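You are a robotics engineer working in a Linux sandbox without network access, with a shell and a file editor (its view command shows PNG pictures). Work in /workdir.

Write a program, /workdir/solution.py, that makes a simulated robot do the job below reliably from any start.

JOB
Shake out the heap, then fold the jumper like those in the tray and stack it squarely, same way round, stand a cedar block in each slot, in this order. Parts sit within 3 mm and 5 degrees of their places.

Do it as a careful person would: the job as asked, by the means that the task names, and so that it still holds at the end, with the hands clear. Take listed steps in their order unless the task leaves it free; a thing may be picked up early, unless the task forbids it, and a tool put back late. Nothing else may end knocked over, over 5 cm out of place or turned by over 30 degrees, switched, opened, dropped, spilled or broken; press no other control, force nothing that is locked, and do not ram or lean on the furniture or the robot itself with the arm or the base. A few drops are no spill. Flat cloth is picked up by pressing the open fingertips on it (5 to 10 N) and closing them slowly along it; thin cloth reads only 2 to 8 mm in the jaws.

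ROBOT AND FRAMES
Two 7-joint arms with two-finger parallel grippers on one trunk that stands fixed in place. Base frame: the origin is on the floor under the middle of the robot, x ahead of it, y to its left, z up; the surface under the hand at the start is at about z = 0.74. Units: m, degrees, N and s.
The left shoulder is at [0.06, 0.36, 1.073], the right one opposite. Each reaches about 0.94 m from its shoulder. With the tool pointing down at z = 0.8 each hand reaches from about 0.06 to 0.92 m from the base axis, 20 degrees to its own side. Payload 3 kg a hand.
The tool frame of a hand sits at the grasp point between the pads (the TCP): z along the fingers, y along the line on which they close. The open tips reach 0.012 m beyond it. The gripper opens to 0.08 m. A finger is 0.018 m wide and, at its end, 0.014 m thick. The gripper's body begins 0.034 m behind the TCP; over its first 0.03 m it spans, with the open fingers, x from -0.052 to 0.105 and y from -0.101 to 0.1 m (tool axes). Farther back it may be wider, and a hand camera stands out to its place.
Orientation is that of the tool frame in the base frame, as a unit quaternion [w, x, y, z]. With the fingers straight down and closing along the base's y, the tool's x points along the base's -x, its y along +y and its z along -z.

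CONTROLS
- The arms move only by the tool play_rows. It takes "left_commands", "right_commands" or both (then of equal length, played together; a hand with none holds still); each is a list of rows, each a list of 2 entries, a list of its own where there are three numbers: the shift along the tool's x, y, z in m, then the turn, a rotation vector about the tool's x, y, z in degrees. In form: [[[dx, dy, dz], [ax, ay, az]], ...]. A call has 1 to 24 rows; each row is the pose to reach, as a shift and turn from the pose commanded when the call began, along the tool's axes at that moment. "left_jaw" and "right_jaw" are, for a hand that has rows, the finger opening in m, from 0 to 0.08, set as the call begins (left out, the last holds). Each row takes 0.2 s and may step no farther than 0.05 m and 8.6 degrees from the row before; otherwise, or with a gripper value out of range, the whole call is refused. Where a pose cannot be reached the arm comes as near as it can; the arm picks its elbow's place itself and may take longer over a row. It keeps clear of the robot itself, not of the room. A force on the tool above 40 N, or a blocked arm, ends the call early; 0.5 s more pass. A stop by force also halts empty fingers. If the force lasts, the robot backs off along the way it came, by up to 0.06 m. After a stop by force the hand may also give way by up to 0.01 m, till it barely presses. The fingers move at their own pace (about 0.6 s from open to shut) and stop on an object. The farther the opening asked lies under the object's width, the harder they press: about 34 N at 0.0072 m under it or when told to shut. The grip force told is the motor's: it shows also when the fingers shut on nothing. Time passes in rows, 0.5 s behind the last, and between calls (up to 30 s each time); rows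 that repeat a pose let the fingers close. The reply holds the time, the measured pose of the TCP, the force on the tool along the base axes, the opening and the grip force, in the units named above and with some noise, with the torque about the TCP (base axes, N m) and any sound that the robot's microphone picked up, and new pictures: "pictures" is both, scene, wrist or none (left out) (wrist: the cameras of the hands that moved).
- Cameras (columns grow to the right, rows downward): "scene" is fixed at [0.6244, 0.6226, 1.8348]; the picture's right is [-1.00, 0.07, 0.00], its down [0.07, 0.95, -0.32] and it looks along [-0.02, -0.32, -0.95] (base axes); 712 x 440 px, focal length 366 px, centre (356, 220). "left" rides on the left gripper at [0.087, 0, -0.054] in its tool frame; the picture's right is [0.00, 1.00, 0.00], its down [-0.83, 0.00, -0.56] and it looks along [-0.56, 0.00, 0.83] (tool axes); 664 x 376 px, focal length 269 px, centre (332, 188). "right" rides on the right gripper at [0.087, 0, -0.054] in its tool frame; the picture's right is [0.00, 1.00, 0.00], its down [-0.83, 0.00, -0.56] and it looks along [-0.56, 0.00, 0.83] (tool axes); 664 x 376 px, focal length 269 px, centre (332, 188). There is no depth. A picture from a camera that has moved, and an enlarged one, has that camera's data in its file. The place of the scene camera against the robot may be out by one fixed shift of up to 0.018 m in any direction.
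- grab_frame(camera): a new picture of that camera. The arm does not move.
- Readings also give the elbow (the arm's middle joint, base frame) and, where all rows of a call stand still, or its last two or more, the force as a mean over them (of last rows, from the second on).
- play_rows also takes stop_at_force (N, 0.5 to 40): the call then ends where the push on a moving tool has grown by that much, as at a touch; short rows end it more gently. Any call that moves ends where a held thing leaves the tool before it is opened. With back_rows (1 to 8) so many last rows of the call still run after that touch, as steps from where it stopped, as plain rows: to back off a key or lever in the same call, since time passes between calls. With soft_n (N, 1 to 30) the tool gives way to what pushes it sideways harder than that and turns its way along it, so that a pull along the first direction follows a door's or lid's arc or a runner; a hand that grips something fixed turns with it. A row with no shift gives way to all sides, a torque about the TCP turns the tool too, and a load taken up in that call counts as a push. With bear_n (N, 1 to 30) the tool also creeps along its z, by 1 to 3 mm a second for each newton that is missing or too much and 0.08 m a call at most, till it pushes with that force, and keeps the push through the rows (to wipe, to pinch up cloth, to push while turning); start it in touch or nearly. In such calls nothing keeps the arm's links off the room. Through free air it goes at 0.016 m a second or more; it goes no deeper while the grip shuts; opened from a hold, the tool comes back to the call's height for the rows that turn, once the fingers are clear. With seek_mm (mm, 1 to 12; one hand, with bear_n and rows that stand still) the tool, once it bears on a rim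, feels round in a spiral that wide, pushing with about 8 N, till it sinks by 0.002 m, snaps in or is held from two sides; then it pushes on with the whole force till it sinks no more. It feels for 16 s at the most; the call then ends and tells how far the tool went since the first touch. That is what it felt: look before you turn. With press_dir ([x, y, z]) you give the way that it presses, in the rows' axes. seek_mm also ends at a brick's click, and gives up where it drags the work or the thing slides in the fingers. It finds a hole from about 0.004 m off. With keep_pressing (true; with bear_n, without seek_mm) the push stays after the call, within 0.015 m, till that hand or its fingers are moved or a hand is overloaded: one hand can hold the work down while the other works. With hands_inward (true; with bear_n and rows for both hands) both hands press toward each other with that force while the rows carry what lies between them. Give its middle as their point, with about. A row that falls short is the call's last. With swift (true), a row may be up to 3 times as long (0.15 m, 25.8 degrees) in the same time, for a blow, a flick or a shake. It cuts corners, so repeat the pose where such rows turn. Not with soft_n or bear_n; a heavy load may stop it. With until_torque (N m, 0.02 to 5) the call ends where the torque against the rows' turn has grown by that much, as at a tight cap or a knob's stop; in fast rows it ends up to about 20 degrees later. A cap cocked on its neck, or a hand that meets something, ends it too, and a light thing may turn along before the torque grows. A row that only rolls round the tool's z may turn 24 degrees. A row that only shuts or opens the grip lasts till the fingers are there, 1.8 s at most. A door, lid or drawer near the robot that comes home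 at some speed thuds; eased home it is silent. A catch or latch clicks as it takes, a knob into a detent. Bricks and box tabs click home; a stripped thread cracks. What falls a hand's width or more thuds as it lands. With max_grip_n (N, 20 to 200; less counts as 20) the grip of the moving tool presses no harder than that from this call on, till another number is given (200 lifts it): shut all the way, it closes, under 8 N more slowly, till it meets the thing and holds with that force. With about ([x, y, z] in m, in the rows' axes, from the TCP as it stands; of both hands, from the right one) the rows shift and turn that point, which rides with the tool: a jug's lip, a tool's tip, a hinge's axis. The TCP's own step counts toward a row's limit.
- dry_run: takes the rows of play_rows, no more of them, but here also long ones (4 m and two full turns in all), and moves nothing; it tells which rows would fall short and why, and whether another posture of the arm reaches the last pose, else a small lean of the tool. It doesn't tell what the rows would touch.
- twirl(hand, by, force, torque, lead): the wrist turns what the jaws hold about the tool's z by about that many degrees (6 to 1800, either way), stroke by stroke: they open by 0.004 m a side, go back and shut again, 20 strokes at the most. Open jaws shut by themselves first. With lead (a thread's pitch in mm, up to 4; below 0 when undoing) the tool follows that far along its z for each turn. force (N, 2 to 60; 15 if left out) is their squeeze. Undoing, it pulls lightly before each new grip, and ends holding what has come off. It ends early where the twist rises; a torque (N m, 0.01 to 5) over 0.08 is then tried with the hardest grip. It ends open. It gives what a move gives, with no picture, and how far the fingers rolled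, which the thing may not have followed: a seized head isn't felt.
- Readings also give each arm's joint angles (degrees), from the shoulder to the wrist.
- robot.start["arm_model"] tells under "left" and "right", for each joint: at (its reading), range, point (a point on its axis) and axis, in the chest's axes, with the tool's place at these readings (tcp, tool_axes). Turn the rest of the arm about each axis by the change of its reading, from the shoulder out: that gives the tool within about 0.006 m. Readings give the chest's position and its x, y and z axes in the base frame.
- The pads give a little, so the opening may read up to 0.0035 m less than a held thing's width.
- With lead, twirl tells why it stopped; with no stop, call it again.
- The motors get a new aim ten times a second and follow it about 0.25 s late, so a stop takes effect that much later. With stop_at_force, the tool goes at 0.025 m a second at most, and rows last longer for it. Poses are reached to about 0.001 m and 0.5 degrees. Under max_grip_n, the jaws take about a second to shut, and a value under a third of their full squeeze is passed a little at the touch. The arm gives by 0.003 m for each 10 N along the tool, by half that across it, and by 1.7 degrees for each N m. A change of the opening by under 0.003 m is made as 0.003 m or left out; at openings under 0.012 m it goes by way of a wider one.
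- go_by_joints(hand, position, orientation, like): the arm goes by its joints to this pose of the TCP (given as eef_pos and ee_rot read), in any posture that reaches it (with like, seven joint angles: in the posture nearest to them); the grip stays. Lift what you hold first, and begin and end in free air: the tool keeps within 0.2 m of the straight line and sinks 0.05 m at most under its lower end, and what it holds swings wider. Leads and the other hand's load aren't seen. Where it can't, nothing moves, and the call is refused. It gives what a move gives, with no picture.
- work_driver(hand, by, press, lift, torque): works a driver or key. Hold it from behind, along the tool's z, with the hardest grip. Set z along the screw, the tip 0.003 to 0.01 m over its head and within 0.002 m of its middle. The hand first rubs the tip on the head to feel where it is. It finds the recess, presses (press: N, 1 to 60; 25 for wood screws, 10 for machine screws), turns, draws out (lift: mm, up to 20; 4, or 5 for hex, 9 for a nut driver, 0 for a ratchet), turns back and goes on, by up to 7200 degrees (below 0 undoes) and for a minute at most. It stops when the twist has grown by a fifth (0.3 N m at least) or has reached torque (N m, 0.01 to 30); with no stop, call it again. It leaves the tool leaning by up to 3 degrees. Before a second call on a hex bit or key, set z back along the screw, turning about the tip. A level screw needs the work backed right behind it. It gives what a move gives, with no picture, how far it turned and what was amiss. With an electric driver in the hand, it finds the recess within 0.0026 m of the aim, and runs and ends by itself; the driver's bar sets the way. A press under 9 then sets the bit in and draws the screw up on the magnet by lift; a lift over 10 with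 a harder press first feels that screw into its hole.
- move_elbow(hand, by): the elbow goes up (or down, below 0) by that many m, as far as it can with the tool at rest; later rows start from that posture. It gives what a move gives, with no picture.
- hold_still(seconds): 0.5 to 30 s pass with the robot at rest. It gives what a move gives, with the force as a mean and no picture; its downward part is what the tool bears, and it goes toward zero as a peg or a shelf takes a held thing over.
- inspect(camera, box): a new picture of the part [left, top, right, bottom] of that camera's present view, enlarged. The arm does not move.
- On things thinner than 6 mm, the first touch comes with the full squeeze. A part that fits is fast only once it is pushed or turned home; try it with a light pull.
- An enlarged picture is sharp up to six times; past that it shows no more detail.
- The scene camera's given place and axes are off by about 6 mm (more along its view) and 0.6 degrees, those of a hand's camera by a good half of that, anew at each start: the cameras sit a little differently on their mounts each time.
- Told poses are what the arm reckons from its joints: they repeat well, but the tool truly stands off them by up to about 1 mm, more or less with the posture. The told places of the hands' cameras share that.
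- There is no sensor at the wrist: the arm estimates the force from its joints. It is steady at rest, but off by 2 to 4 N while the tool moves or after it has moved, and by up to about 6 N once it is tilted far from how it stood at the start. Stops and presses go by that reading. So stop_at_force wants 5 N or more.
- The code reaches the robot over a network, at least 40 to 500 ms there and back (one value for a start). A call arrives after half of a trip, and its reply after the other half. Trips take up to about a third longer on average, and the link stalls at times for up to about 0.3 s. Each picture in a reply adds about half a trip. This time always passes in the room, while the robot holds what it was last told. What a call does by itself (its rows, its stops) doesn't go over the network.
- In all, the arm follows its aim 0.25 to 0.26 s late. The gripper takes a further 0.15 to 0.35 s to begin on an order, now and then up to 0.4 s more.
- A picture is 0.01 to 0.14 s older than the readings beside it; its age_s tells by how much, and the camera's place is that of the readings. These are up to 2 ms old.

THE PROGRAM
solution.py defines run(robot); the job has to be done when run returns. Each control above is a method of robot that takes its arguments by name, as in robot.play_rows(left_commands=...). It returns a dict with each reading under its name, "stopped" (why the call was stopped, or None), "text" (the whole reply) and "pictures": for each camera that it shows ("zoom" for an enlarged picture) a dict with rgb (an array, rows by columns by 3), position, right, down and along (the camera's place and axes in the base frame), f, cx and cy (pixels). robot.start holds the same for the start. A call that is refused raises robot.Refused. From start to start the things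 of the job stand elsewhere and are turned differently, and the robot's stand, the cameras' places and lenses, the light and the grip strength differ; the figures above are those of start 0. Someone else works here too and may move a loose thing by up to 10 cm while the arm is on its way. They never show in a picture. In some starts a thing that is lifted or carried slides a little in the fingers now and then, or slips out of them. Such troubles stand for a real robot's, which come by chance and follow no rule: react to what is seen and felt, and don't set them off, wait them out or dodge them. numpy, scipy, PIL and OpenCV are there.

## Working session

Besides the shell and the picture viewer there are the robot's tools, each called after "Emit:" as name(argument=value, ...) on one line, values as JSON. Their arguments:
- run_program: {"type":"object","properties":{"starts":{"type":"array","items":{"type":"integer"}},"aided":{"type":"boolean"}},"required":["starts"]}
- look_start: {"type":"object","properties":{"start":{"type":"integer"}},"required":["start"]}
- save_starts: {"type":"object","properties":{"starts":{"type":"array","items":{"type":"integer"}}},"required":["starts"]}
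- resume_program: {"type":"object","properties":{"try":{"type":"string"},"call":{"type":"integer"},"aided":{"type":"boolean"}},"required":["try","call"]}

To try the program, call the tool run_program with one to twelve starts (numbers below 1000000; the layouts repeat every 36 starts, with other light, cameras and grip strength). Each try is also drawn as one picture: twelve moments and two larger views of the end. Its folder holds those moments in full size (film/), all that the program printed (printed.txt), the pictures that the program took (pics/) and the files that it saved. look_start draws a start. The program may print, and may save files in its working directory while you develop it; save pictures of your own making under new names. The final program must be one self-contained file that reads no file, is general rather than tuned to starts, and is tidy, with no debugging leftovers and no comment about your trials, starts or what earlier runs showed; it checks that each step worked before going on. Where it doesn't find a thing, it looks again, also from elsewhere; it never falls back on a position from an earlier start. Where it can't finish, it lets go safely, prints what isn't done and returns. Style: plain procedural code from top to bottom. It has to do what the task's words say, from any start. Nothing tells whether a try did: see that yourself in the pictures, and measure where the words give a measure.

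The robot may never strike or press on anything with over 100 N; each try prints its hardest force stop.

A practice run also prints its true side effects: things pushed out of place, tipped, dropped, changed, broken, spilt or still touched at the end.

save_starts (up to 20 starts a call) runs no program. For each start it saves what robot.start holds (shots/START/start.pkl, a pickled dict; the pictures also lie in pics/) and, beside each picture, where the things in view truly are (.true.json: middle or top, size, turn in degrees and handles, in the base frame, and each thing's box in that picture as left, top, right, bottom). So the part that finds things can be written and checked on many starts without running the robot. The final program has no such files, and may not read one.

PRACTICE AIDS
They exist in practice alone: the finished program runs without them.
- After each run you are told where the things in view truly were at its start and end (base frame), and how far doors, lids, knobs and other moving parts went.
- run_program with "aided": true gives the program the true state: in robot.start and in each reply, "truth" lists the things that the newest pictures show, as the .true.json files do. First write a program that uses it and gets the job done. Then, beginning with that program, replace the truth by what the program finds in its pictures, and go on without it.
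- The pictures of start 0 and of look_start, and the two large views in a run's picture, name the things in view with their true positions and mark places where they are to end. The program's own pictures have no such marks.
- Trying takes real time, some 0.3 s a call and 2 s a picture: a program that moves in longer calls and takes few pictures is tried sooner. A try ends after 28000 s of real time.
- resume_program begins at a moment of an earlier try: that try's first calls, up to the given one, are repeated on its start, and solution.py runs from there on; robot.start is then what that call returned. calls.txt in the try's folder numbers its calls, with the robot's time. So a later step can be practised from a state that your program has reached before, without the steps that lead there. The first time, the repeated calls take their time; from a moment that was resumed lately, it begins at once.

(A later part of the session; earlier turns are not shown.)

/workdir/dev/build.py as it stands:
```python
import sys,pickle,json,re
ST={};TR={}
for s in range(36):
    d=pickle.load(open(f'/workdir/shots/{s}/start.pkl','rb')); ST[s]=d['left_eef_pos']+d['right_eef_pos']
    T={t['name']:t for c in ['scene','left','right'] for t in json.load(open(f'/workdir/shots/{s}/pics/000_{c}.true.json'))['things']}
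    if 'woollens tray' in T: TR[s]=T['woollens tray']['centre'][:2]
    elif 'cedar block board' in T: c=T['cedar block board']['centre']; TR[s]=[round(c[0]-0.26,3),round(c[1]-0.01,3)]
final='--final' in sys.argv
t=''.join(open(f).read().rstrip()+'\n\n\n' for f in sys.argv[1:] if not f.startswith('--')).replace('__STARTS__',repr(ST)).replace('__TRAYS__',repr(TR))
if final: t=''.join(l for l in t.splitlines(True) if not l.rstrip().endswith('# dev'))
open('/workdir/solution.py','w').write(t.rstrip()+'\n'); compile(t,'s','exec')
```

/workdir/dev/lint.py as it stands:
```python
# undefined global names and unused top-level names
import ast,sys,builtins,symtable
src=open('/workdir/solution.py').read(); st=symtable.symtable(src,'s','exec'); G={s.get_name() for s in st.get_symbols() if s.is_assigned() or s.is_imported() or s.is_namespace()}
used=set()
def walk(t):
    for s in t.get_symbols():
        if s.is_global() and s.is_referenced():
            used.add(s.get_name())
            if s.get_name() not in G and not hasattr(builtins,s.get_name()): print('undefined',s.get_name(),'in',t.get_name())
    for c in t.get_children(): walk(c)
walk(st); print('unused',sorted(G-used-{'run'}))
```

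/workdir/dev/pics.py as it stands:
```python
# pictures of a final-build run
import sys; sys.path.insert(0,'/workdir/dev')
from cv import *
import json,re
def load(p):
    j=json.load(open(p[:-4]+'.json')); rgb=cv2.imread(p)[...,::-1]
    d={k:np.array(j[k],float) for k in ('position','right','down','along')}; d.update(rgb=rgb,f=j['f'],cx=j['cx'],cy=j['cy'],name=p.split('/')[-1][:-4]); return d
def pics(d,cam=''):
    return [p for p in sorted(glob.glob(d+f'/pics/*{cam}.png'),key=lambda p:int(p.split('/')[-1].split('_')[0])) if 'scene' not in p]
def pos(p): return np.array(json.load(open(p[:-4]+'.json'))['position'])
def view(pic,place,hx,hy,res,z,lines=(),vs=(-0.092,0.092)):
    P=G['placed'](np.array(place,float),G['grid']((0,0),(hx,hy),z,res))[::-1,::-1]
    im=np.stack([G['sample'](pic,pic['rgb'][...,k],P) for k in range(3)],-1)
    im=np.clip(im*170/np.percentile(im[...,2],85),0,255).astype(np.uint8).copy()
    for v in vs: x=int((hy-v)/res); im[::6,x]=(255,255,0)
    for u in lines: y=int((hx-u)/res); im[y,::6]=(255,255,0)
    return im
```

View /workdir/runs/021_start237/film.png

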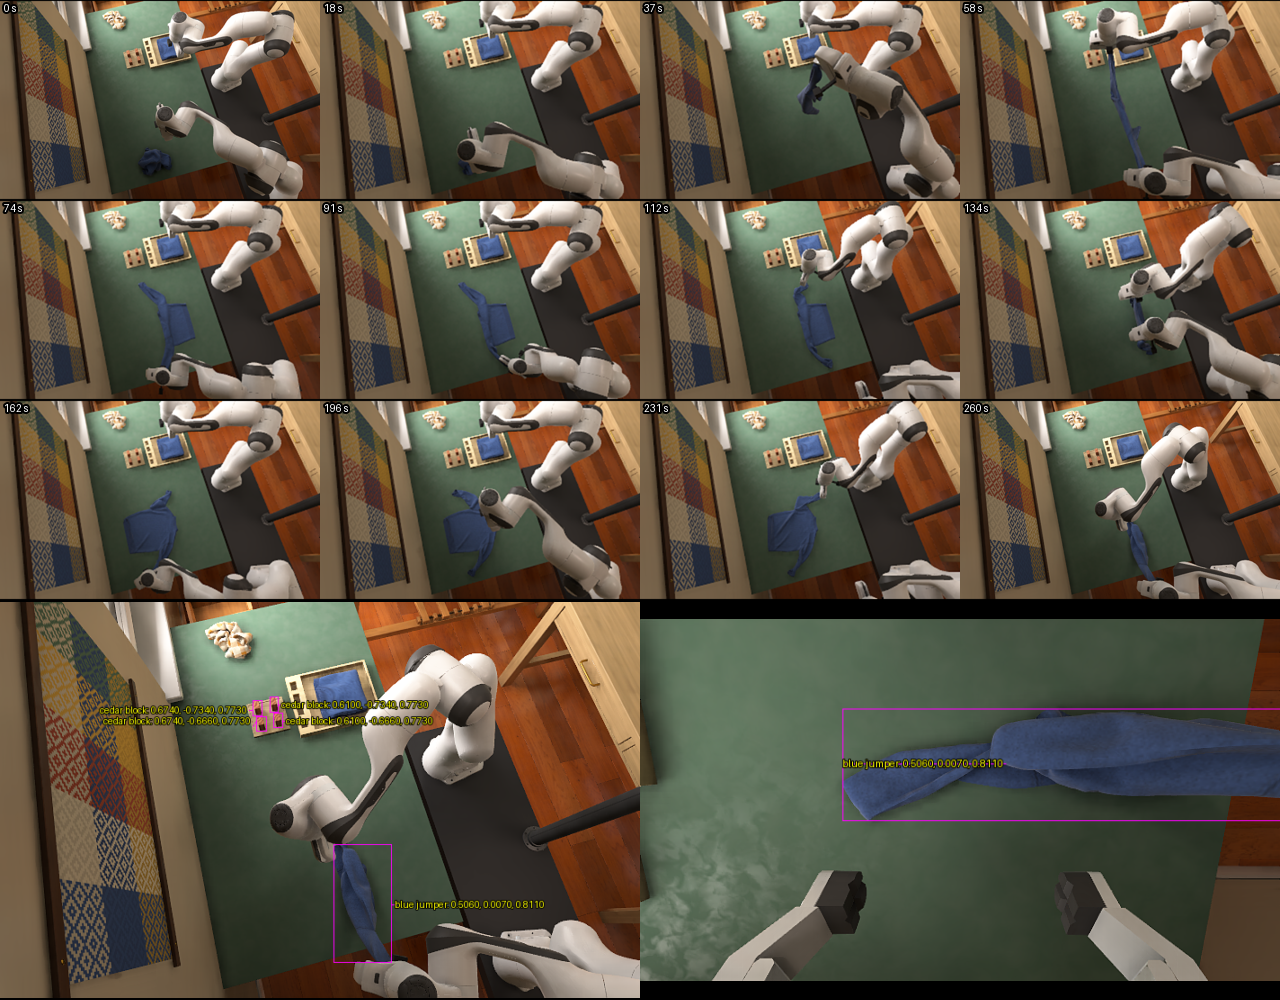

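```bash
cd /workdir; cat runs/021_start237/calls.txt | tail -25; cp tmp/final_021.py solution.py; sed -n 740,1100p solution.py
```

```text
88 204.9 s go_by_joints
89 206.2 s play_rows
90 207.5 s play_rows
91 208.5 s go_by_joints
92 211.9 s play_rows
93 213.3 s play_rows
94 217.0 s go_by_joints
95 219.3 s go_by_joints
96 220.8 s play_rows
97 222.2 s play_rows
98 223.9 s play_rows
99 227.6 s play_rows
100 228.8 s play_rows
101 230.1 s play_rows
102 231.3 s play_rows
103 233.9 s go_by_joints
104 237.2 s play_rows
105 239.9 s go_by_joints
106 241.3 s play_rows
107 242.8 s play_rows
108 245.2 s play_rows
109 247.9 s play_rows
110 252.2 s play_rows
111 256.6 s play_rows
112 260.0 s play_rows

def holds_cloth(hand):
    return 0.0009 < reading(hand, "width") < 0.022


def check_hold(hands):
    if not all(holds_cloth(hand) for hand in hands):
        raise Trouble("the cloth has slipped from the fingers")


def let_go(hands, opening=0.03):
    """Opens the fingers and lifts them off the cloth."""
    set_jaws(dict.fromkeys(hands, opening))
    aside = 0.06 * (len(hands) - 1) * (pose_of("left")[1] - pose_of("right")[1] < 0.2)
    move({hand: [shifted(pose_of(hand), dz=0.05), shifted(pose_of(hand), dy=aside * SIDE[hand], dz=0.05 + aside)]
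          for hand in hands}, step=0.02)


def pinch(goals, opening, thickness=0.003):
    """Presses the open fingertips on the cloth at these poses and shuts them along it; after a miss they open wider."""
    opening = min(opening + 0.007 * STATE["misses"], 0.064)
    move({hand: [shifted(pose, dz=0.06), shifted(pose, dz=thickness + 0.005)] for hand, pose in goals.items()},
         jaw=dict.fromkeys(goals, opening))
    for _ in range(5):
        play({hand: [None] * 4 for hand in goals}, bear_n=7)
        if all(reading(hand, "ft_force")[2] > 4 or pose_of(hand)[2] < goals[hand][2] + 0.002 for hand in goals):
            break
    astride = all(pose_of(hand)[2] < goals[hand][2] + 0.001 for hand in goals)
    for _ in range(4):
        if not set_jaws(dict.fromkeys(goals, 0.0), rows=3, bear_n=2 if astride else 7)["stopped"]:
            break
    if not all(holds_cloth(hand) for hand in goals):
        STATE["misses"] += 1
        let_go(goals, opening)
        raise Missed("no cloth is between the pads")
    STATE["misses"] = 0


def lay_over(paths, opening, strokes=None):
    """Lays the pinched cloth over along these ways and lets go; a stroke onward keeps its edge from falling back."""
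    laid = attempt(move, paths, 0.035, 1)
    try:
        check_hold(paths)
        if laid and strokes:
            attempt(move, strokes, 0.008, 0, dict.fromkeys(strokes, opening))
    finally:
        let_go(paths, opening)


def carry(start, closing, end, rise, turn=0.0, bend=None):
    """Pinches the cloth with one hand and lays it over to another place, turned as far as the wrist allows.
    With a bend, all but its last 0.1 m is let down there first."""
    hand, grip = best_pinch(HANDS, start, closing, 45, -turn / 2, [end])
    yaws = grip[3] + turn * np.linspace(0, 1, 7)
    yaw = [yaw for yaw in yaws if yaw == grip[3] or wrist_room(hand, end, yaw) > 20][-1]
    goal = lay_pose(hand, end, TABLE + 0.012, yaw)
    path = arc(grip, goal, rise)
    if bend is not None:
        stop = lay_pose(hand, bend, TABLE + 0.1, 0.25 * grip[3] + 0.75 * yaw)
        path = arc(grip, stop, rise) + arc(stop, goal, 0.015, 4)
    come_over({hand: grip})
    pinch({hand: grip}, 0.03)
    lay_over({hand: path}, 0.025)


def see_jumper(spot, height):
    """The map of the jumper from a new picture of this place."""
    park("right")
    return cloth_map(look("left", spot, height), spot)


def cuff_at(cloth, outward):
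    """Where to pinch the cuff that sticks out this way, farther in after each miss, and where it points."""
    cuff, way = cloth_tip(cloth, outward)
    return cuff - 0.009 * min(STATE["misses"], 3) * way, way


# ---------------------------------------------------------------- shaking the jumper out
# Hung by its cuffs the jumper doubles over at the armpits. It is laid down so, and then
# opened by its hem: that leaves it on its face, with the collar toward the robot.

HALF_CHEST = 0.147
SLEEVE = 0.2                            # from the armpit to where the cuff is pinched
CLEAR = (0.19, 0.87)                    # where a cuff may lie, left of the tray's middle: short of the table's edge
FAR_TRAY = -0.485                       # a tray farther to the right is beyond the left hand's reach
LAST_ROUND = 1300.0                     # the time after which the folding is not begun anew
LAST_SHAKE = 1600.0                     # the same for the shaking


def choose_bench():
    """Sets the place on the bare table where both hands can work on the jumper. It is never
    straight ahead, where the forearms would meet with the hands side by side."""
    x, y = STATE["tray"][:2]
    if y < FAR_TRAY:
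        STATE["middle"] = np.clip(-0.1, y + 0.4, y + 0.55)
    else:
        STATE["middle"] = max(y + np.interp(y, [-0.38, -0.28, -0.16, -0.06], [0.54, 0.44, 0.44, 0.4]), 0.115)
    STATE["bench"] = np.array([max(0.52 - 0.4 * max(STATE["middle"] - 0.18, 0.0), x + 0.03), STATE["middle"]])


def room_beside(y, side):
    """How far the bare table reaches to one side of this line."""
    return side * (STATE["tray"][1] + CLEAR[side > 0] - y)


def find_jumper(spot):
    """The map of the jumper; it is sought at this place first, then all over the table."""
    places = [spot] + [STATE["home"][:2] + offset for offset in ((0.3, 0.75), (0.1, 0.7), (0.3, 0.35), (0.05, 0.35))]
    for place in places:
        try:
            cloth = see_jumper(place, 0.5)
        except Trouble:
            continue
        middle = covered(cloth).mean(0)
        return cloth if np.linalg.norm(middle - place) < 0.12 else see_jumper(middle, 0.5)
    raise Trouble("the jumper is not to be seen")


def find_end(spot, side):
    """The jumper's map and the end that sticks out to one side, laid within the left hand's reach if need be."""
    cloth = find_jumper(spot)
    end, way = cloth_tip(cloth, np.array([0.0, side]))
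    if end[1] < 0.0 and strain("left", best_pinch(["left"], end, way, 60)[1]) > 45:
        end, way = cuff_at(cloth, np.array([0.0, side]))
        carry(end, way, (0.38, max(STATE["middle"] - 0.21, -0.34)), 0.12, -90.0)
        cloth = find_jumper(STATE["bench"])
    return cloth, *cloth_tip(cloth, np.array([0.0, side]))


def take_end(spot, side):
    """Pinches the end that sticks out to one side with the left hand, farther in after each miss.
    Gives the yaw at which the end's far edge faces right."""
    cloth, end, way = find_end(spot, side)
    bunched = np.linalg.norm(end - covered(cloth).mean(0)) < 0.2
    if bunched:
        cloth = see_jumper((end + covered(cloth).mean(0)) / 2, 0.27)
        end, way = cloth_tip(cloth, np.array([0.0, side]))
    inward = (0.016 if bunched else 0.005) * min(STATE["misses"], 4)
    grip = best_pinch(["left"], end - inward * way, across(way) if bunched else way, 60, 80.0 if bunched else 0.0)[1]
    come_over({"left": grip})
    pinch({"left": grip}, 0.05 if bunched else 0.03, 0.01 + 0.7 * inward if bunched else 0.004)
    return np.clip(wrap(grip[3] - bearing(way) + 90 * side - 30) - 60, -110, 45)


def drape(yaw, again):
    """Lifts the jumper clear by the left hand and trails it over the table; gives its far end, which is a cuff.
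    If the jumper spans its full width, the left hand holds the other."""
    y = max(STATE["middle"], STATE["tray"][1] + 0.44 + 0.06 * again, -0.11)
    low = pose_of("left")
    high = make_pose((0.5, max(y - 0.22, -0.22)), 1.55, yaw)
    move({"left": [at_height(low, 0.9), at_height(0.75 * low + 0.25 * high, 1.2), high]}, hold=8)
    check_hold(["left"])
    move({"left": [shifted(high, dy=0.04, dz=-0.11), make_pose((0.5, y + 0.07), 1.3, yaw),
                   make_pose((0.5, y + 0.36), 1.08, yaw)]}, step=0.04)
    check_hold(["left"])
    spot = high[:2] + [0.0, 0.05]
    end, way = cloth_tip(cloth_map(look("right", spot, 0.35), spot), np.array([0.0, -1.0]))
    if end[1] > high[1] + 0.135:
        raise Trouble("the left hand holds no cuff")
    return end, way


def take_cuff(end, way, again):
    """Pinches the trailing cuff with the right hand; gives the yaw at which its sleeve hangs untwisted."""
    grip = best_pinch(["right"], end, way, 45, 0.0 if again else 180.0)[1]
    travel("right", shifted(grip, dz=0.16))
    insist(pinch, {"right": grip}, 0.03)
    return 0.0 if again else np.clip(wrap(grip[3] - bearing(way) - 180.0) - 10, 0, 135)


def put_down():
    """Lays whatever cloth the hands still hold down on the bench, and frees both. From the left hand
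    alone it goes down aslant, so that its lowest end, which is a cuff, stays out to the right."""
    holding = [hand for hand in HANDS if holds_cloth(hand) and pose_of(hand)[2] > 0.8]
    aside = np.clip((pose_of("left")[1] - pose_of("right")[1]) / 2, 0.0, 0.25) * (len(holding) - 1)
    x, y = STATE["home"][:2]
    paths = {}
    for hand in HANDS:
        pose = pose_of(hand)
        end = np.r_[STATE["bench"] + [0.0, aside * SIDE[hand]], 0.8, pose[3:]]
        if hand not in holding:
            attempt(let_go, [hand], 0.05)
            attempt(park, hand)
        elif holding == ["left"]:
            paths[hand] = [at_height(pose, 1.35), make_pose((x - 0.03, max(y + 0.27, -0.2)), 1.4),
                           make_pose((x + 0.24, y + 0.78), 0.8)]
        else:
            paths[hand] = [at_height(pose, max(pose[2], 1.15)), at_height(end, 1.15), end]
    if holding:
        attempt(move, paths)
        attempt(let_go, holding, 0.05)


def shake_and_lay(yaws):
    """Shakes the jumper between the hands and draws it onto the table."""
    def by_cuffs(*steps):
        return {hand: [make_pose(STATE["bench"] + [ahead, SIDE[hand] * aside], z, yaws[hand])
                       for ahead, aside, z in steps] for hand in HANDS}

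    move(by_cuffs((0.03, 0.28, 1.15), (0.03, 0.335, 1.2)))
    play({hand: [shifted(pose_of(hand), dz=0.05 * k) for k in (1, 1, -1, -1, 1, 1, -1, -1, 0, 0, 0)] for hand in HANDS},
         swift=True)
    check_hold(HANDS)
    aside = np.clip(min(room_beside(STATE["middle"], -1.0) + 0.03, room_beside(STATE["middle"], 1.0)), 0.25, 0.32)
    ahead = np.sqrt(0.214 ** 2 - (aside - 0.15) ** 2)
    back = max(-0.26, 0.26 - STATE["bench"][0])
    move(by_cuffs((back, 0.335, 1.13)), hold=3)
    move(by_cuffs((back, 0.335, 1.095), (back + 0.16, 0.335, 0.995), (ahead - 0.02, aside + 0.005, 0.8),
                  (ahead, aside, 0.768)), step=0.03)
    check_hold(HANDS)
    let_go(HANDS, 0.04)


def find_hem():
    """The map of the doubled jumper, the place of its hem and the hem's width."""
    cloth = see_jumper(STATE["bench"] - [0.05, 0.0], 0.5)
    corners = hem_corners(cloth)
    along = corners["left"] - corners["right"]
    hem, width = np.r_[(corners["left"] + corners["right"]) / 2, bearing(along) - 90], np.linalg.norm(along)
    if not (0.2 < width < 0.31 and abs(hem[2]) < 25):
        raise Trouble("the hem does not lie straight")
    return cloth, hem, width


def swing_sleeve(armpits, side, ahead):
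    """Lays a sleeve out straight, with its cuff ahead of the armpit (1) or behind it (-1)."""
    cuff, way = cuff_at(see_jumper(armpits, 0.5), side * across(heading(armpits[2])))
    out = np.clip(room_beside(armpits[1], side) - HALF_CHEST, 0.065, 0.16)
    sleeve = np.array([ahead * np.sqrt(SLEEVE ** 2 - out ** 2), side * out]) * (0.95 if ahead > 0 else 1.0)
    end = placed(armpits, sleeve + [0.0, side * HALF_CHEST])
    carry(cuff, way, end, 0.7 * abs(sleeve[0]), wrap(armpits[2] + bearing(sleeve) - bearing(way)))


def turn_hem(depth, high):
    """Turns the hem over a fold that lies this deep, if need be so high that the body hangs.
    Gives the place of the armpits."""
    _, hem, width = find_hem()
    grips, paths, strokes = {}, {}, {}
    for hand in HANDS:
        v = SIDE[hand] * (width / 2 - 0.014)
        grips[hand] = best_pinch([hand], placed(hem, (0.006, v)), heading(hem[2]), 15, -90 * SIDE[hand])[1]
        end, strokes[hand] = (lay_pose(hand, placed(hem, (2 * depth + more, v)), TABLE + 0.014, grips[hand][3])
                              for more in (0.0, 0.035))
        paths[hand] = arc(grips[hand], end, 0.14)
        if high:
            paths[hand] = [lay_pose(hand, placed(hem, (u, v)), TABLE + height, end[3]) for u, height in
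                           ((0.02, 0.1), (0.07, 0.2), (0.025, 0.35), (0.105, 0.31), (0.28, 0.16), (0.38, 0.06))] + [end]
    come_over(grips)
    pinch(grips, 0.045)
    lay_over(paths, 0.04, strokes)
    return np.r_[placed(hem, (depth + 0.018, 0.0)), hem[2]]


def open_out(again):
    """Opens the doubled jumper; gives the place that it should then have. Where a shoulder may lie twisted,
    the body is hung from its hem, with the sleeves laid back so that they are not dragged."""
    cloth, hem, _ = find_hem()
    fold = far_edge(cloth, hem)
    depth, skew = own(hem, fold)[0], fold[2] - hem[2]
    twisted = max(near_edge(cloth, fold, v) for v in (-0.17, 0.17)) > -0.05
    if not (0.17 < depth < 0.24 and abs(skew) < (14 if twisted else 10)):
        raise Trouble("the jumper does not lie doubled at its armpits")
    if twisted or again:
        for side in (1.0, -1.0):
            insist(swing_sleeve, fold - [0.0, 0.0, skew / 2], side, -1.0)
        armpits = insist(turn_hem, depth, True)
        for side in (1.0, -1.0):
            insist(swing_sleeve, armpits, side, 1.0)
    else:
        armpits = insist(turn_hem, depth, False) + [0.0, 0.0, skew / 2]
    return np.r_[placed(armpits, (-0.136, 0.0)), armpits[2]]


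def flat_place(guess, slack):
    """The place of the opened jumper, if its shoulders, its flanks and its hem lie as they should."""
    cloth = see_jumper(placed(guess, (0.17, 0.0)), 0.5)
    place, shoulders, flanks = fit_body(cloth, guess)
    skew = far_edge(cloth, place)[2] - place[2]
    if shoulders.max() > 0.008 + 0.001 * slack or flanks.max() > 0.012 or abs(skew) > 6.5 + 0.5 * slack:
        raise Trouble("the jumper does not lie flat and straight")
    return place


def shake_out(spot, again):
    """Shakes the heap out and lays the jumper flat on its face; gives its place.
    How far a try gets decides on which side the next one takes an end."""
    side = -1.0
    for tries in range(8):
        wanted, side = side, -side
        try:
            yaw = insist(take_end, spot, wanted)
            spot, side = STATE["bench"], -1.0
            cuff = drape(yaw - 25, again)
            side = 1.0
            shake_and_lay({"left": yaw, "right": take_cuff(*cuff, again)})
            place = flat_place(open_out(again), tries)
            picture = look("left", placed(place, (0.04, 0.0)), 0.22)
            if front_seam(picture, place, TABLE + 0.004, (0.02, 0.02))[0] < 0.028:
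                return place
            side = -1.0
            raise Trouble("the jumper lies on its back")
        except Trouble as trouble:
            print("Not shaken out yet: %s." % trouble)
            put_down()
        again = True
        if STATE["reply"]["t"] > LAST_SHAKE:
            break
    raise Trouble("the jumper does not come to lie flat")


# ---------------------------------------------------------------- folding

CREASE = 0.087                          # of the side folds, from the jumper's middle line
APART = 0.064                           # of the two hands on folded cloth, from its middle line


def fold_flap(place, side, u, edge):
    """Folds the cloth's edge at this point in over the side crease."""
    crease = CREASE + np.interp(u, [0.1, 0.28], [0.003 + 0.002 * side, -0.004])
    start, end = placed(place, [(u, side * (edge - 0.005)), (u, side * min(2 * crease - edge + 0.003, 0.058))])
    carry(start, end - start, end, 0.035)


def fold_side(place, side):
    """Folds one side in: the shoulder, the hem's corner, then the sleeve. That goes across the back first
    and only then down it, so that its lower part is too short to slip out of the folded jumper."""
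    outward = side * across(heading(place[2]))
    insist(fold_flap, place, side, 0.1, 0.151)
    cloth = see_jumper(placed(place, (0.19, side * 0.08)), 0.42)
    cuff, way = cloth_tip(cloth, outward)
    u = max(np.arange(0.28, 0.335, 0.01), key=lambda u: edge_at(cloth, place, side, u) + 0.15 * u)
    if CREASE + 0.006 < edge_at(cloth, place, side, u) < 0.16:
        attempt(insist, fold_flap, place, side, u, edge_at(cloth, place, side, u))
    for _ in range(3):
        bend, end = placed(place, [(0.175, -side * 0.045), (0.28, -side * 0.028)])
        attempt(carry, cuff, way, end, 0.1, side * 90.0, bend)
        cloth = see_jumper(placed(place, (0.18, side * 0.03)), 0.42)
        if (side * own(place, covered(cloth))[:, 1]).max() < 0.14:
            return cloth
        cuff, way = cuff_at(cloth, outward)
    raise Trouble("a sleeve does not stay folded in")


def tuck_in(cloth, place):
    """Folds in what still sticks out at the ends of the strip."""
    for _ in range(3):
        place = middle_line(cloth, place[2])[0]
        edge, side, u = max((edge_at(cloth, place, side, u), side, u) for side in (1.0, -1.0)
                            for u in (0.04, 0.05, 0.06, 0.07, 0.27, 0.29, 0.31, 0.33))
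        if edge < CREASE + 0.016:
            break
        attempt(fold_flap, place, side, u, edge)
        cloth = see_jumper(placed(place, (0.165, 0.0)), 0.48)


def edge_grips(cloth, place, inset, least, dip):
    """Poses of both hands, side by side on the near edge of the folded cloth, with the jaws closing across it.
    They lie at least so far along the place, and farther in after each miss."""
    grips = {}
    for hand in HANDS:
        u = max(near_edge(cloth, place, SIDE[hand] * APART) + inset, least) + 0.003 * min(STATE["misses"], 3)
```

```bash
cd /workdir; cmp solution.py tmp/final_021.py && echo same; python3 dev/lint.py; python3 dev/dry.py 21 | tail -5; tail -45 solution.py; grep -n -i "stop" runs/021_start237/calls.txt | head
```

```text
same
unused []
== 21 0.382 -0.71
Beginning anew: its collar does not show.
Beginning anew: its collar does not show.
Not done neatly: the jumper is stacked, but its collar does not show.
   544 calls; 
            print("A block is not stood yet: %s." % trouble)
            blocks = []
            if isinstance(trouble, Missed):
                failed.append(pose)
            if holds_block():
                first = [free_place()[:2]]
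                attempt(set_aside)
        empty = empty_slots()
        if not empty:
            return
    raise Trouble("%d slots are still empty" % len(empty))


# ---------------------------------------------------------------- the job

def clear_away():
    """Sets down whatever the hands hold, puts the tray in its place and takes the hands away."""
    if holds_block():
        attempt(set_aside)
    put_down()
    if not attempt(return_tray):
        print("Not done: the tray is not back in its place.")
    for hand in HANDS:
        attempt(park, hand)


def run(robot):
    STATE.update(robot=robot, reply=robot.start, misses=0, yaw=dict.fromkeys(HANDS, 0.0),
                 mount={hand: np.zeros(6) for hand in HANDS})
    try:
        find_tray()
    except Trouble as trouble:
        print("Nothing is done: %s." % trouble)
        return
    STATE["home"] = STATE["tray"]
    choose_bench()
    left = "folding and stacking the jumper, standing the blocks"
    try:
        for fault in fold_and_stack():
            print("Not done neatly: the jumper is stacked, but %s." % fault)
        left = "standing the blocks"
        stand_blocks()
    except Trouble as trouble:
        print("Not done: %s; %s." % (left, trouble))
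    clear_away()
```

Emit:
run_program(starts=[273,255,256,258,259,261,264,270,271,275,283,286])

```text
start 273: the program ran to its end; ended at 563 s after 253 calls; force stops 0; side effects: none; picture: runs/022_start273/film.png
truly, at the start (base frame, m): blue jumper middle [0.683, 0.062, 0.766], its own corners (two of the hem, then the upper outer ends) [[0.712, -0.027, 0.742], [0.575, 0.131, 0.744], [0.659, 0.11, 0.744], [0.733, 0.083, 0.741]], the middle of its top edge [0.632, 0.025, 0.742], 19% lying open; cedar block middle [0.61, -0.666, 0.773], turned -90.0 degrees; cedar block middle [0.674, -0.666, 0.773], turned -90.0 degrees; cedar block middle [0.61, -0.734, 0.773], turned -90.0 degrees; cedar block middle [0.674, -0.734, 0.773], turned -90.0 degrees; folded jumper middle [0.356, -0.708, 0.786], turned -89.0 degrees; folded jumper middle [0.353, -0.709, 0.761], turned -91.0 degrees; woollens tray middle [0.382, -0.71, 0.755], turned -90.0 degrees; cedar block board middle [0.642, -0.7, 0.746], turned -90.0 degrees
truly, at the end (base frame, m): blue jumper middle [0.332, -0.721, 0.814], its own corners (two of the hem, then the upper outer ends) [[0.413, -0.724, 0.811], [0.376, -0.695, 0.807], [0.385, -0.777, 0.805], [0.339, -0.702, 0.809]], the middle of its top edge [0.424, -0.707, 0.805], 23% lying open; cedar block middle [0.521, -0.792, 0.773], turned 90.0 degrees; cedar block middle [0.521, -0.739, 0.773], turned 91.0 degrees; cedar block middle [0.521, -0.686, 0.773], turned 90.0 degrees; cedar block middle [0.521, -0.632, 0.773], turned 91.0 degrees; folded jumper middle [0.358, -0.712, 0.786], turned -89.0 degrees; folded jumper middle [0.355, -0.714, 0.761], turned -90.0 degrees; woollens tray middle [0.385, -0.713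, 0.755], turned -90.0 degrees; cedar block board middle [0.642, -0.7, 0.746], turned -90.0 degrees

start 255: the program ran to its end; ended at 588 s after 263 calls; force stops 0; side effects: none; picture: runs/022_start255/film.png
truly, at the start (base frame, m): blue jumper middle [0.766, 0.387, 0.766], its own corners (two of the hem, then the upper outer ends) [[0.75, 0.295, 0.742], [0.703, 0.499, 0.744], [0.768, 0.441, 0.744], [0.82, 0.383, 0.741]], the middle of its top edge [0.704, 0.379, 0.742], 19% lying open; cedar block middle [0.648, -0.33, 0.773], turned -48.0 degrees; cedar block middle [0.724, -0.316, 0.773], turned -90.0 degrees; cedar block middle [0.66, -0.384, 0.773], turned -90.0 degrees; cedar block middle [0.703, -0.379, 0.773], turned 23.0 degrees; folded jumper middle [0.406, -0.358, 0.786], turned -89.0 degrees; folded jumper middle [0.403, -0.359, 0.761], turned -91.0 degrees; woollens tray middle [0.432, -0.36, 0.755], turned -90.0 degrees; cedar block board middle [0.692, -0.35, 0.746], turned -90.0 degrees
truly, at the end (base frame, m): blue jumper middle [0.383, -0.366, 0.813], its own corners (two of the hem, then the upper outer ends) [[0.436, -0.417, 0.809], [0.449, -0.335, 0.806], [0.41, -0.414, 0.81], [0.45, -0.339, 0.813]], the middle of its top edge [0.474, -0.387, 0.805], 25% lying open; cedar block middle [0.569, -0.386, 0.773], turned -90.0 degrees; cedar block middle [0.569, -0.44, 0.773], turned -90.0 degrees; cedar block middle [0.569, -0.334, 0.773], turned -90.0 degrees; cedar block middle [0.568, -0.279, 0.773], turned 91.0 degrees; folded jumper middle [0.406, -0.358, 0.786], turned -89.0 degrees; folded jumper middle [0.403, -0.359, 0.761], turned -91.0 degrees; woollens tray middle [0.432, -0.36, 0.755],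 turned -90.0 degrees
Not shaken out yet: the jumper does not lie doubled at its armpits.

start 256: the program ran to its end; ended at 954 s after 377 calls; force stops 0; side effects: none; picture: runs/022_start256/film.png
truly, at the start (base frame, m): blue jumper middle [0.776, 0.318, 0.766], its own corners (two of the hem, then the upper outer ends) [[0.793, 0.227, 0.742], [0.678, 0.401, 0.744], [0.759, 0.369, 0.744], [0.828, 0.333, 0.741]], the middle of its top edge [0.72, 0.289, 0.742], 18% lying open; cedar block middle [0.705, -0.368, 0.773], turned -81.0 degrees; cedar block middle [0.768, -0.359, 0.773], turned -81.0 degrees; cedar block middle [0.715, -0.436, 0.773], turned -81.0 degrees; cedar block middle [0.778, -0.426, 0.773], turned -81.0 degrees; folded jumper middle [0.456, -0.408, 0.786], turned -89.0 degrees; woollens tray middle [0.482, -0.41, 0.755], turned -90.0 degrees; folded jumper middle [0.453, -0.409, 0.761], turned -91.0 degrees; cedar block board middle [0.742, -0.397, 0.746], turned -81.0 degrees
truly, at the end (base frame, m): blue jumper middle [0.428, -0.404, 0.812], its own corners (two of the hem, then the upper outer ends) [[0.477, -0.44, 0.804], [0.475, -0.374, 0.807], [0.506, -0.453, 0.808], [0.48, -0.371, 0.803]], the middle of its top edge [0.524, -0.396, 0.806], 23% lying open; cedar block middle [0.618, -0.329, 0.773], turned 89.0 degrees; cedar block middle [0.619, -0.49, 0.773], turned -89.0 degrees; cedar block middle [0.618, -0.383, 0.773], turned 91.0 degrees; cedar block middle [0.618, -0.437, 0.773], turned 90.0 degrees; folded jumper middle [0.456, -0.408, 0.786], turned -89.0 degrees; folded jumper middle [0.453, -0.409, 0.761], turned -91.0 degrees; woollens tray middle [0.482, -0.41, 0.755], turned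 -90.0 degrees
Not shaken out yet: the jumper does not lie doubled at its armpits.
Not shaken out yet: the jumper does not lie doubled at its armpits.
Not shaken out yet: the hem does not lie straight.
Not shaken out yet: the hem does not lie straight.
A block is not stood yet: stopped in row 3 (right hand): the held thing left the tool.
A block is not stood yet: stopped in row 6 (right hand): the held thing left the tool.

start 258: the program ran to its end; ended at 434 s after 185 calls; force stops 1, the hardest at 40 N; side effects: none; picture: runs/022_start258/film.png
truly, at the start (base frame, m): blue jumper middle [0.741, 0.3, 0.766], its own corners (two of the hem, then the upper outer ends) [[0.733, 0.207, 0.742], [0.67, 0.407, 0.744], [0.739, 0.353, 0.744], [0.796, 0.3, 0.741]], the middle of its top edge [0.68, 0.288, 0.742], 19% lying open; cedar block middle [0.66, -0.416, 0.773], turned -90.0 degrees; cedar block middle [0.724, -0.416, 0.773], turned -90.0 degrees; cedar block middle [0.66, -0.484, 0.773], turned -90.0 degrees; cedar block middle [0.736, -0.488, 0.773], turned -54.0 degrees; folded jumper middle [0.406, -0.458, 0.786], turned -89.0 degrees; folded jumper middle [0.403, -0.459, 0.761], turned -91.0 degrees; woollens tray middle [0.432, -0.46, 0.755], turned -90.0 degrees; cedar block board middle [0.692, -0.45, 0.746], turned -90.0 degrees
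truly, at the end (base frame, m): blue jumper middle [0.379, -0.455, 0.814], its own corners (two of the hem, then the upper outer ends) [[0.431, -0.465, 0.807], [0.43, -0.424, 0.807], [0.425, -0.508, 0.809], [0.416, -0.412, 0.805]], the middle of its top edge [0.473, -0.459, 0.805], 24% lying open; cedar block middle [0.567, -0.486, 0.773], turned -90.0 degrees; cedar block middle [0.569, -0.54, 0.773], turned -90.0 degrees; cedar block middle [0.567, -0.379, 0.773], turned 91.0 degrees; cedar block middle [0.568, -0.433, 0.773], turned 90.0 degrees; folded jumper middle [0.406, -0.458, 0.786], turned -89.0 degrees; folded jumper middle [0.403, -0.459, 0.761], turned -91.0 degrees; woollens tray middle [0.432, -0.46, 0.755], turned -90.0 degrees

start 259: the program ran to its end; ended at 1049 s after 430 calls; force stops 1, the hardest at 40 N; side effects: none; picture: runs/022_start259/film.png
truly, at the start (base frame, m): blue jumper middle [0.8, 0.308, 0.766], its own corners (two of the hem, then the upper outer ends) [[0.835, 0.222, 0.742], [0.688, 0.371, 0.744], [0.774, 0.355, 0.744], [0.848, 0.333, 0.741]], the middle of its top edge [0.752, 0.269, 0.742], 19% lying open; cedar block middle [0.71, -0.366, 0.773], turned -90.0 degrees; cedar block middle [0.774, -0.366, 0.773], turned -90.0 degrees; cedar block middle [0.693, -0.423, 0.773], turned 105.0 degrees; cedar block middle [0.74, -0.435, 0.773], turned -112.0 degrees; folded jumper middle [0.456, -0.408, 0.786], turned -89.0 degrees; folded jumper middle [0.453, -0.409, 0.761], turned -91.0 degrees; woollens tray middle [0.482, -0.41, 0.755], turned -90.0 degrees
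truly, at the end (base frame, m): blue jumper middle [0.437, -0.41, 0.813], its own corners (two of the hem, then the upper outer ends) [[0.469, -0.445, 0.809], [0.507, -0.406, 0.807], [0.484, -0.456, 0.804], [0.462, -0.355, 0.809]], the middle of its top edge [0.527, -0.4, 0.813], 23% lying open; cedar block middle [0.618, -0.328, 0.773], turned -90.0 degrees; cedar block middle [0.618, -0.436, 0.773], turned -89.0 degrees; cedar block middle [0.618, -0.382, 0.773], turned -89.0 degrees; cedar block middle [0.619, -0.49, 0.773], turned -90.0 degrees; folded jumper middle [0.456, -0.408, 0.786], turned -89.0 degrees; folded jumper middle [0.453, -0.409, 0.761], turned -91.0 degrees; woollens tray middle [0.482, -0.41, 0.755], turned -90.0 degrees
Beginning anew: it reaches over the pile's edge.
Not shaken out yet: the left hand holds no cuff.

start 261: the program ran to its end; ended at 520 s after 211 calls; force stops 0; side effects: none; picture: runs/022_start261/film.png
truly, at the start (base frame, m): blue jumper middle [0.706, 0.379, 0.766], its own corners (two of the hem, then the upper outer ends) [[0.716, 0.286, 0.742], [0.615, 0.47, 0.744], [0.693, 0.431, 0.744], [0.759, 0.389, 0.741]], the middle of its top edge [0.648, 0.355, 0.742], 19% lying open; cedar block middle [0.724, -0.399, 0.773], turned -170.0 degrees; cedar block middle [0.679, -0.327, 0.773], turned 159.0 degrees; cedar block middle [0.66, -0.384, 0.773], turned -90.0 degrees; cedar block middle [0.811, -0.406, 0.751], turned -92.0 degrees; folded jumper middle [0.406, -0.358, 0.786], turned -89.0 degrees; folded jumper middle [0.403, -0.359, 0.761], turned -91.0 degrees
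truly, at the end (base frame, m): blue jumper middle [0.372, -0.354, 0.814], its own corners (two of the hem, then the upper outer ends) [[0.427, -0.384, 0.804], [0.418, -0.294, 0.808], [0.433, -0.38, 0.808], [0.41, -0.282, 0.815]], the middle of its top edge [0.474, -0.359, 0.806], 23% lying open; cedar block middle [0.569, -0.386, 0.773], turned -88.0 degrees; cedar block middle [0.569, -0.332, 0.773], turned -89.0 degrees; cedar block middle [0.57, -0.44, 0.773], turned -90.0 degrees; cedar block middle [0.569, -0.278, 0.773], turned -88.0 degrees; folded jumper middle [0.407, -0.359, 0.786], turned -89.0 degrees; folded jumper middle [0.404, -0.36, 0.761], turned -90.0 degrees; woollens tray middle [0.433, -0.36, 0.755], turned -90.0 degrees

start 264: the program ran to its end; ended at 987 s after 406 calls; force stops 0; side effects: none; picture: runs/022_start264/film.png
truly, at the start (base frame, m): blue jumper middle [0.765, 0.439, 0.766], its own corners (two of the hem, then the upper outer ends) [[0.76, 0.346, 0.742], [0.691, 0.544, 0.744], [0.762, 0.492, 0.744], [0.82, 0.441, 0.741]], the middle of its top edge [0.705, 0.425, 0.742], 19% lying open; cedar block middle [0.66, -0.266, 0.773], turned -90.0 degrees; cedar block middle [0.72, -0.295, 0.773], turned 75.0 degrees; cedar block middle [0.66, -0.334, 0.773], turned -90.0 degrees; cedar block middle [0.703, -0.348, 0.773], turned 13.0 degrees; folded jumper middle [0.406, -0.308, 0.786], turned -89.0 degrees; cedar block board middle [0.692, -0.3, 0.746], turned -90.0 degrees; woollens tray middle [0.432, -0.31, 0.755], turned -90.0 degrees; folded jumper middle [0.403, -0.309, 0.761], turned -91.0 degrees
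truly, at the end (base frame, m): blue jumper middle [0.387, -0.309, 0.813], its own corners (two of the hem, then the upper outer ends) [[0.478, -0.321, 0.806], [0.455, -0.268, 0.807], [0.432, -0.337, 0.808], [0.38, -0.27, 0.804]], the middle of its top edge [0.476, -0.318, 0.812], 25% lying open; cedar block middle [0.573, -0.389, 0.773], turned -89.0 degrees; cedar block middle [0.57, -0.226, 0.773], turned 91.0 degrees; cedar block middle [0.572, -0.334, 0.773], turned -89.0 degrees; cedar block middle [0.571, -0.28, 0.773], turned 92.0 degrees; folded jumper middle [0.409, -0.308, 0.786], turned -89.0 degrees; folded jumper middle [0.406, -0.31, 0.761], turned -90.0 degrees; woollens tray middle [0.435, -0.309, 0.755], turned -89.0 degrees
Beginning anew: its collar is off the middle.
Not shaken out yet: the left hand holds no cuff.

start 270: the program ran to its end; ended at 462 s after 212 calls; force stops 0; side effects: none; picture: runs/022_start270/film.png
truly, at the start (base frame, m): blue jumper middle [0.769, 0.168, 0.766], its own corners (two of the hem, then the upper outer ends) [[0.764, 0.075, 0.742], [0.694, 0.272, 0.744], [0.765, 0.221, 0.744], [0.823, 0.17, 0.741]], the middle of its top edge [0.708, 0.153, 0.742], 18% lying open; cedar block middle [0.66, -0.516, 0.773], turned -90.0 degrees; cedar block middle [0.724, -0.516, 0.773], turned -90.0 degrees; cedar block middle [0.676, -0.583, 0.773], turned -7.0 degrees; cedar block middle [0.724, -0.584, 0.773], turned -90.0 degrees; folded jumper middle [0.406, -0.558, 0.786], turned -89.0 degrees; folded jumper middle [0.403, -0.559, 0.761], turned -91.0 degrees; woollens tray middle [0.432, -0.56, 0.755], turned -90.0 degrees; cedar block board middle [0.692, -0.55, 0.746], turned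 -90.0 degrees
truly, at the end (base frame, m): blue jumper middle [0.375, -0.56, 0.814], its own corners (two of the hem, then the upper outer ends) [[0.417, -0.602, 0.804], [0.42, -0.518, 0.809], [0.44, -0.601, 0.811], [0.406, -0.501, 0.811]], the middle of its top edge [0.469, -0.554, 0.806], 23% lying open; cedar block middle [0.569, -0.641, 0.773], turned 90.0 degrees; cedar block middle [0.567, -0.479, 0.773], turned 90.0 degrees; cedar block middle [0.568, -0.533, 0.773], turned 91.0 degrees; cedar block middle [0.569, -0.587, 0.773], turned 90.0 degrees; folded jumper middle [0.407, -0.559, 0.786], turned -89.0 degrees; folded jumper middle [0.403, -0.561, 0.761], turned -90.0 degrees; woollens tray middle [0.433, -0.561, 0.755], turned -90.0 degrees

start 271: the program ran to its end; ended at 446 s after 182 calls; force stops 0; side effects: none; picture: runs/022_start271/film.png
truly, at the start (base frame, m): blue jumper middle [0.789, 0.419, 0.766], its own corners (two of the hem, then the upper outer ends) [[0.806, 0.328, 0.742], [0.69, 0.502, 0.744], [0.772, 0.47, 0.744], [0.841, 0.434, 0.741]], the middle of its top edge [0.733, 0.39, 0.742], 19% lying open; cedar block middle [0.71, -0.266, 0.773], turned -90.0 degrees; cedar block middle [0.774, -0.266, 0.773], turned -90.0 degrees; cedar block middle [0.71, -0.334, 0.773], turned -90.0 degrees; cedar block middle [0.758, -0.334, 0.773], turned 135.0 degrees; folded jumper middle [0.456, -0.308, 0.786], turned -89.0 degrees; woollens tray middle [0.482, -0.31, 0.755], turned -90.0 degrees; folded jumper middle [0.453, -0.309, 0.761], turned -91.0 degrees; cedar block board middle [0.742, -0.3, 0.746], turned -90.0 degrees
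truly, at the end (base frame, m): blue jumper middle [0.438, -0.312, 0.814], its own corners (two of the hem, then the upper outer ends) [[0.502, -0.351, 0.806], [0.473, -0.261, 0.806], [0.461, -0.371, 0.806], [0.483, -0.286, 0.813]], the middle of its top edge [0.534, -0.333, 0.807], 24% lying open; cedar block middle [0.619, -0.394, 0.773], turned -90.0 degrees; cedar block middle [0.62, -0.339, 0.773], turned -91.0 degrees; cedar block middle [0.62, -0.285, 0.773], turned -89.0 degrees; cedar block middle [0.62, -0.232, 0.773], turned -90.0 degrees; folded jumper middle [0.458, -0.309, 0.786], turned -90.0 degrees; folded jumper middle [0.456, -0.31, 0.761], turned -91.0 degrees; woollens tray middle [0.484, -0.311, 0.755], turned -90.0 degrees

start 275: the program ran to its end; ended at 418 s after 182 calls; force stops 0; side effects: none; picture: runs/022_start275/film.png
truly, at the start (base frame, m): blue jumper middle [0.834, 0.387, 0.766], its own corners (two of the hem, then the upper outer ends) [[0.822, 0.295, 0.742], [0.767, 0.496, 0.744], [0.834, 0.441, 0.744], [0.888, 0.385, 0.741]], the middle of its top edge [0.772, 0.377, 0.742], 19% lying open; cedar block middle [0.71, -0.316, 0.773], turned -90.0 degrees; cedar block middle [0.78, -0.311, 0.773], turned -40.0 degrees; cedar block middle [0.71, -0.384, 0.773], turned -90.0 degrees; cedar block middle [0.774, -0.384, 0.773], turned -90.0 degrees; folded jumper middle [0.456, -0.358, 0.786], turned -89.0 degrees; folded jumper middle [0.453, -0.359, 0.761], turned -91.0 degrees; woollens tray middle [0.482, -0.36, 0.755], turned -90.0 degrees
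truly, at the end (base frame, m): blue jumper middle [0.428, -0.351, 0.813], its own corners (two of the hem, then the upper outer ends) [[0.477, -0.398, 0.805], [0.45, -0.289, 0.811], [0.505, -0.396, 0.807], [0.466, -0.299, 0.808]], the middle of its top edge [0.53, -0.333, 0.806], 22% lying open; cedar block middle [0.618, -0.386, 0.773], turned -90.0 degrees; cedar block middle [0.617, -0.279, 0.773], turned 90.0 degrees; cedar block middle [0.619, -0.334, 0.773], turned -90.0 degrees; cedar block middle [0.619, -0.44, 0.773], turned -90.0 degrees; folded jumper middle [0.456, -0.358, 0.786], turned -89.0 degrees; folded jumper middle [0.453, -0.359, 0.761], turned -91.0 degrees; woollens tray middle [0.482, -0.36, 0.755], turned -90.0 degrees

start 283: the program ran to its end; ended at 402 s after 190 calls; force stops 0; side effects: none; picture: runs/022_start283/film.png
truly, at the start (base frame, m): blue jumper middle [0.739, 0.347, 0.767], its own corners (two of the hem, then the upper outer ends) [[0.713, 0.258, 0.742], [0.689, 0.466, 0.744], [0.747, 0.4, 0.744], [0.792, 0.337, 0.741]], the middle of its top edge [0.676, 0.347, 0.742], 19% lying open; cedar block middle [0.66, -0.366, 0.773], turned -90.0 degrees; cedar block middle [0.724, -0.366, 0.773], turned -90.0 degrees; cedar block middle [0.66, -0.434, 0.773], turned -90.0 degrees; cedar block middle [0.724, -0.434, 0.773], turned -90.0 degrees; folded jumper middle [0.406, -0.408, 0.786], turned -89.0 degrees; folded jumper middle [0.403, -0.409, 0.761], turned -91.0 degrees
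truly, at the end (base frame, m): blue jumper middle [0.379, -0.406, 0.813], its own corners (two of the hem, then the upper outer ends) [[0.442, -0.417, 0.806], [0.407, -0.351, 0.808], [0.444, -0.453, 0.81], [0.419, -0.351, 0.804]], the middle of its top edge [0.475, -0.416, 0.807], 24% lying open; cedar block middle [0.568, -0.328, 0.773], turned -89.0 degrees; cedar block middle [0.569, -0.382, 0.773], turned -89.0 degrees; cedar block middle [0.569, -0.49, 0.773], turned -90.0 degrees; cedar block middle [0.568, -0.436, 0.773], turned -90.0 degrees; folded jumper middle [0.406, -0.408, 0.786], turned -89.0 degrees; folded jumper middle [0.403, -0.409, 0.761], turned -91.0 degrees; woollens tray middle [0.432, -0.41, 0.755], turned -90.0 degrees

start 286: the program ran to its end; ended at 1481 s after 614 calls; force stops 0; side effects: none; picture: runs/022_start286/film.png
truly, at the start (base frame, m): blue jumper middle [0.794, 0.602, 0.766], its own corners (two of the hem, then the upper outer ends) [[0.795, 0.509, 0.742], [0.712, 0.701, 0.744], [0.786, 0.655, 0.744], [0.848, 0.608, 0.741]], the middle of its top edge [0.734, 0.583, 0.742], 19% lying open; cedar block middle [0.66, -0.116, 0.773], turned -90.0 degrees; cedar block middle [0.724, -0.116, 0.773], turned -90.0 degrees; cedar block middle [0.682, -0.18, 0.773], turned -116.0 degrees; cedar block middle [0.724, -0.184, 0.773], turned -90.0 degrees; cedar block board middle [0.692, -0.15, 0.746], turned -90.0 degrees; woollens tray middle [0.432, -0.16, 0.755], turned -90.0 degrees; folded jumper middle [0.406, -0.158, 0.786], turned -89.0 degrees; folded jumper middle [0.403, -0.159, 0.761], turned -91.0 degrees; towel middle [0.762, -0.512, 0.76], its own corners [[0.815, -0.598,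 0.741], [0.81, -0.5, 0.741], [0.722, -0.444, 0.741], [0.695, -0.515, 0.741]], 17% lying open
truly, at the end (base frame, m): blue jumper middle [0.387, -0.165, 0.812], its own corners (two of the hem, then the upper outer ends) [[0.426, -0.165, 0.806], [0.454, -0.138, 0.805], [0.432, -0.194, 0.812], [0.444, -0.137, 0.812]], the middle of its top edge [0.469, -0.181, 0.805], 24% lying open; cedar block middle [0.568, -0.078, 0.773], turned -90.0 degrees; cedar block middle [0.567, -0.186, 0.773], turned -90.0 degrees; cedar block middle [0.567, -0.241, 0.773], turned -90.0 degrees; cedar block middle [0.568, -0.133, 0.773], turned -90.0 degrees; folded jumper middle [0.406, -0.157, 0.786], turned -90.0 degrees; folded jumper middle [0.403, -0.159, 0.761], turned -91.0 degrees; woollens tray middle [0.431, -0.159, 0.755], turned -90.0 degrees
Not shaken out yet: the jumper does not lie doubled at its armpits.
Not shaken out yet: the hem does not lie straight.
Not shaken out yet: the hem does not lie straight.
Not shaken out yet: an arm cannot follow its way.
Not shaken out yet: an arm cannot follow its way.
Not shaken out yet: an arm cannot follow its way.
Not shaken out yet: no cloth is between the pads.
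Not done neatly: the jumper is stacked, but it reaches over the pile's edge.
```

```bash
cd /workdir; cat tmp/t45.py; python3 tmp/t45.py 022 5
```

```text
# stacks of a final-build run: every look from 0.3 m over the pile
from importlib import import_module
import sys; sys.path.insert(0,'/workdir/dev')
from pics import *
TR=eval(__import__('os').popen("cd /workdir; python3 - <<'X'\nimport re\nexec(open('dev/build.py').read().split('final=')[0]); print(TR)\nX").read())
ims=[];lab=[]
run=sys.argv[1]; only=sys.argv[3].split(',') if len(sys.argv)>3 else None
for d in sorted(glob.glob(f'/workdir/runs/{run}_start*')):
    st=int(d.split('start')[-1]); x0,y0=TR.get(st%36,(.482,-.36))
    if only and str(st) not in only: continue
    if y0<-0.485: y0=-0.45
    for p in pics(d,'right'):
        q=pos(p)
        if abs(q[2]-1.04)<0.008 and abs(q[1]-y0)<0.03 and q[0]<x0+0.03:
            pic=load(p); c=np.array([x0-0.026,q[1]])
            ims.append(view(pic,np.r_[c,0],0.125,0.125,0.00065,0.818,(-0.092,0.092))[...,::-1].copy()); lab.append('%d %s'%(st,pic['name'][:3]))
mont(ims,int(sys.argv[2]),'/workdir/view/a.png',1,lab)
```

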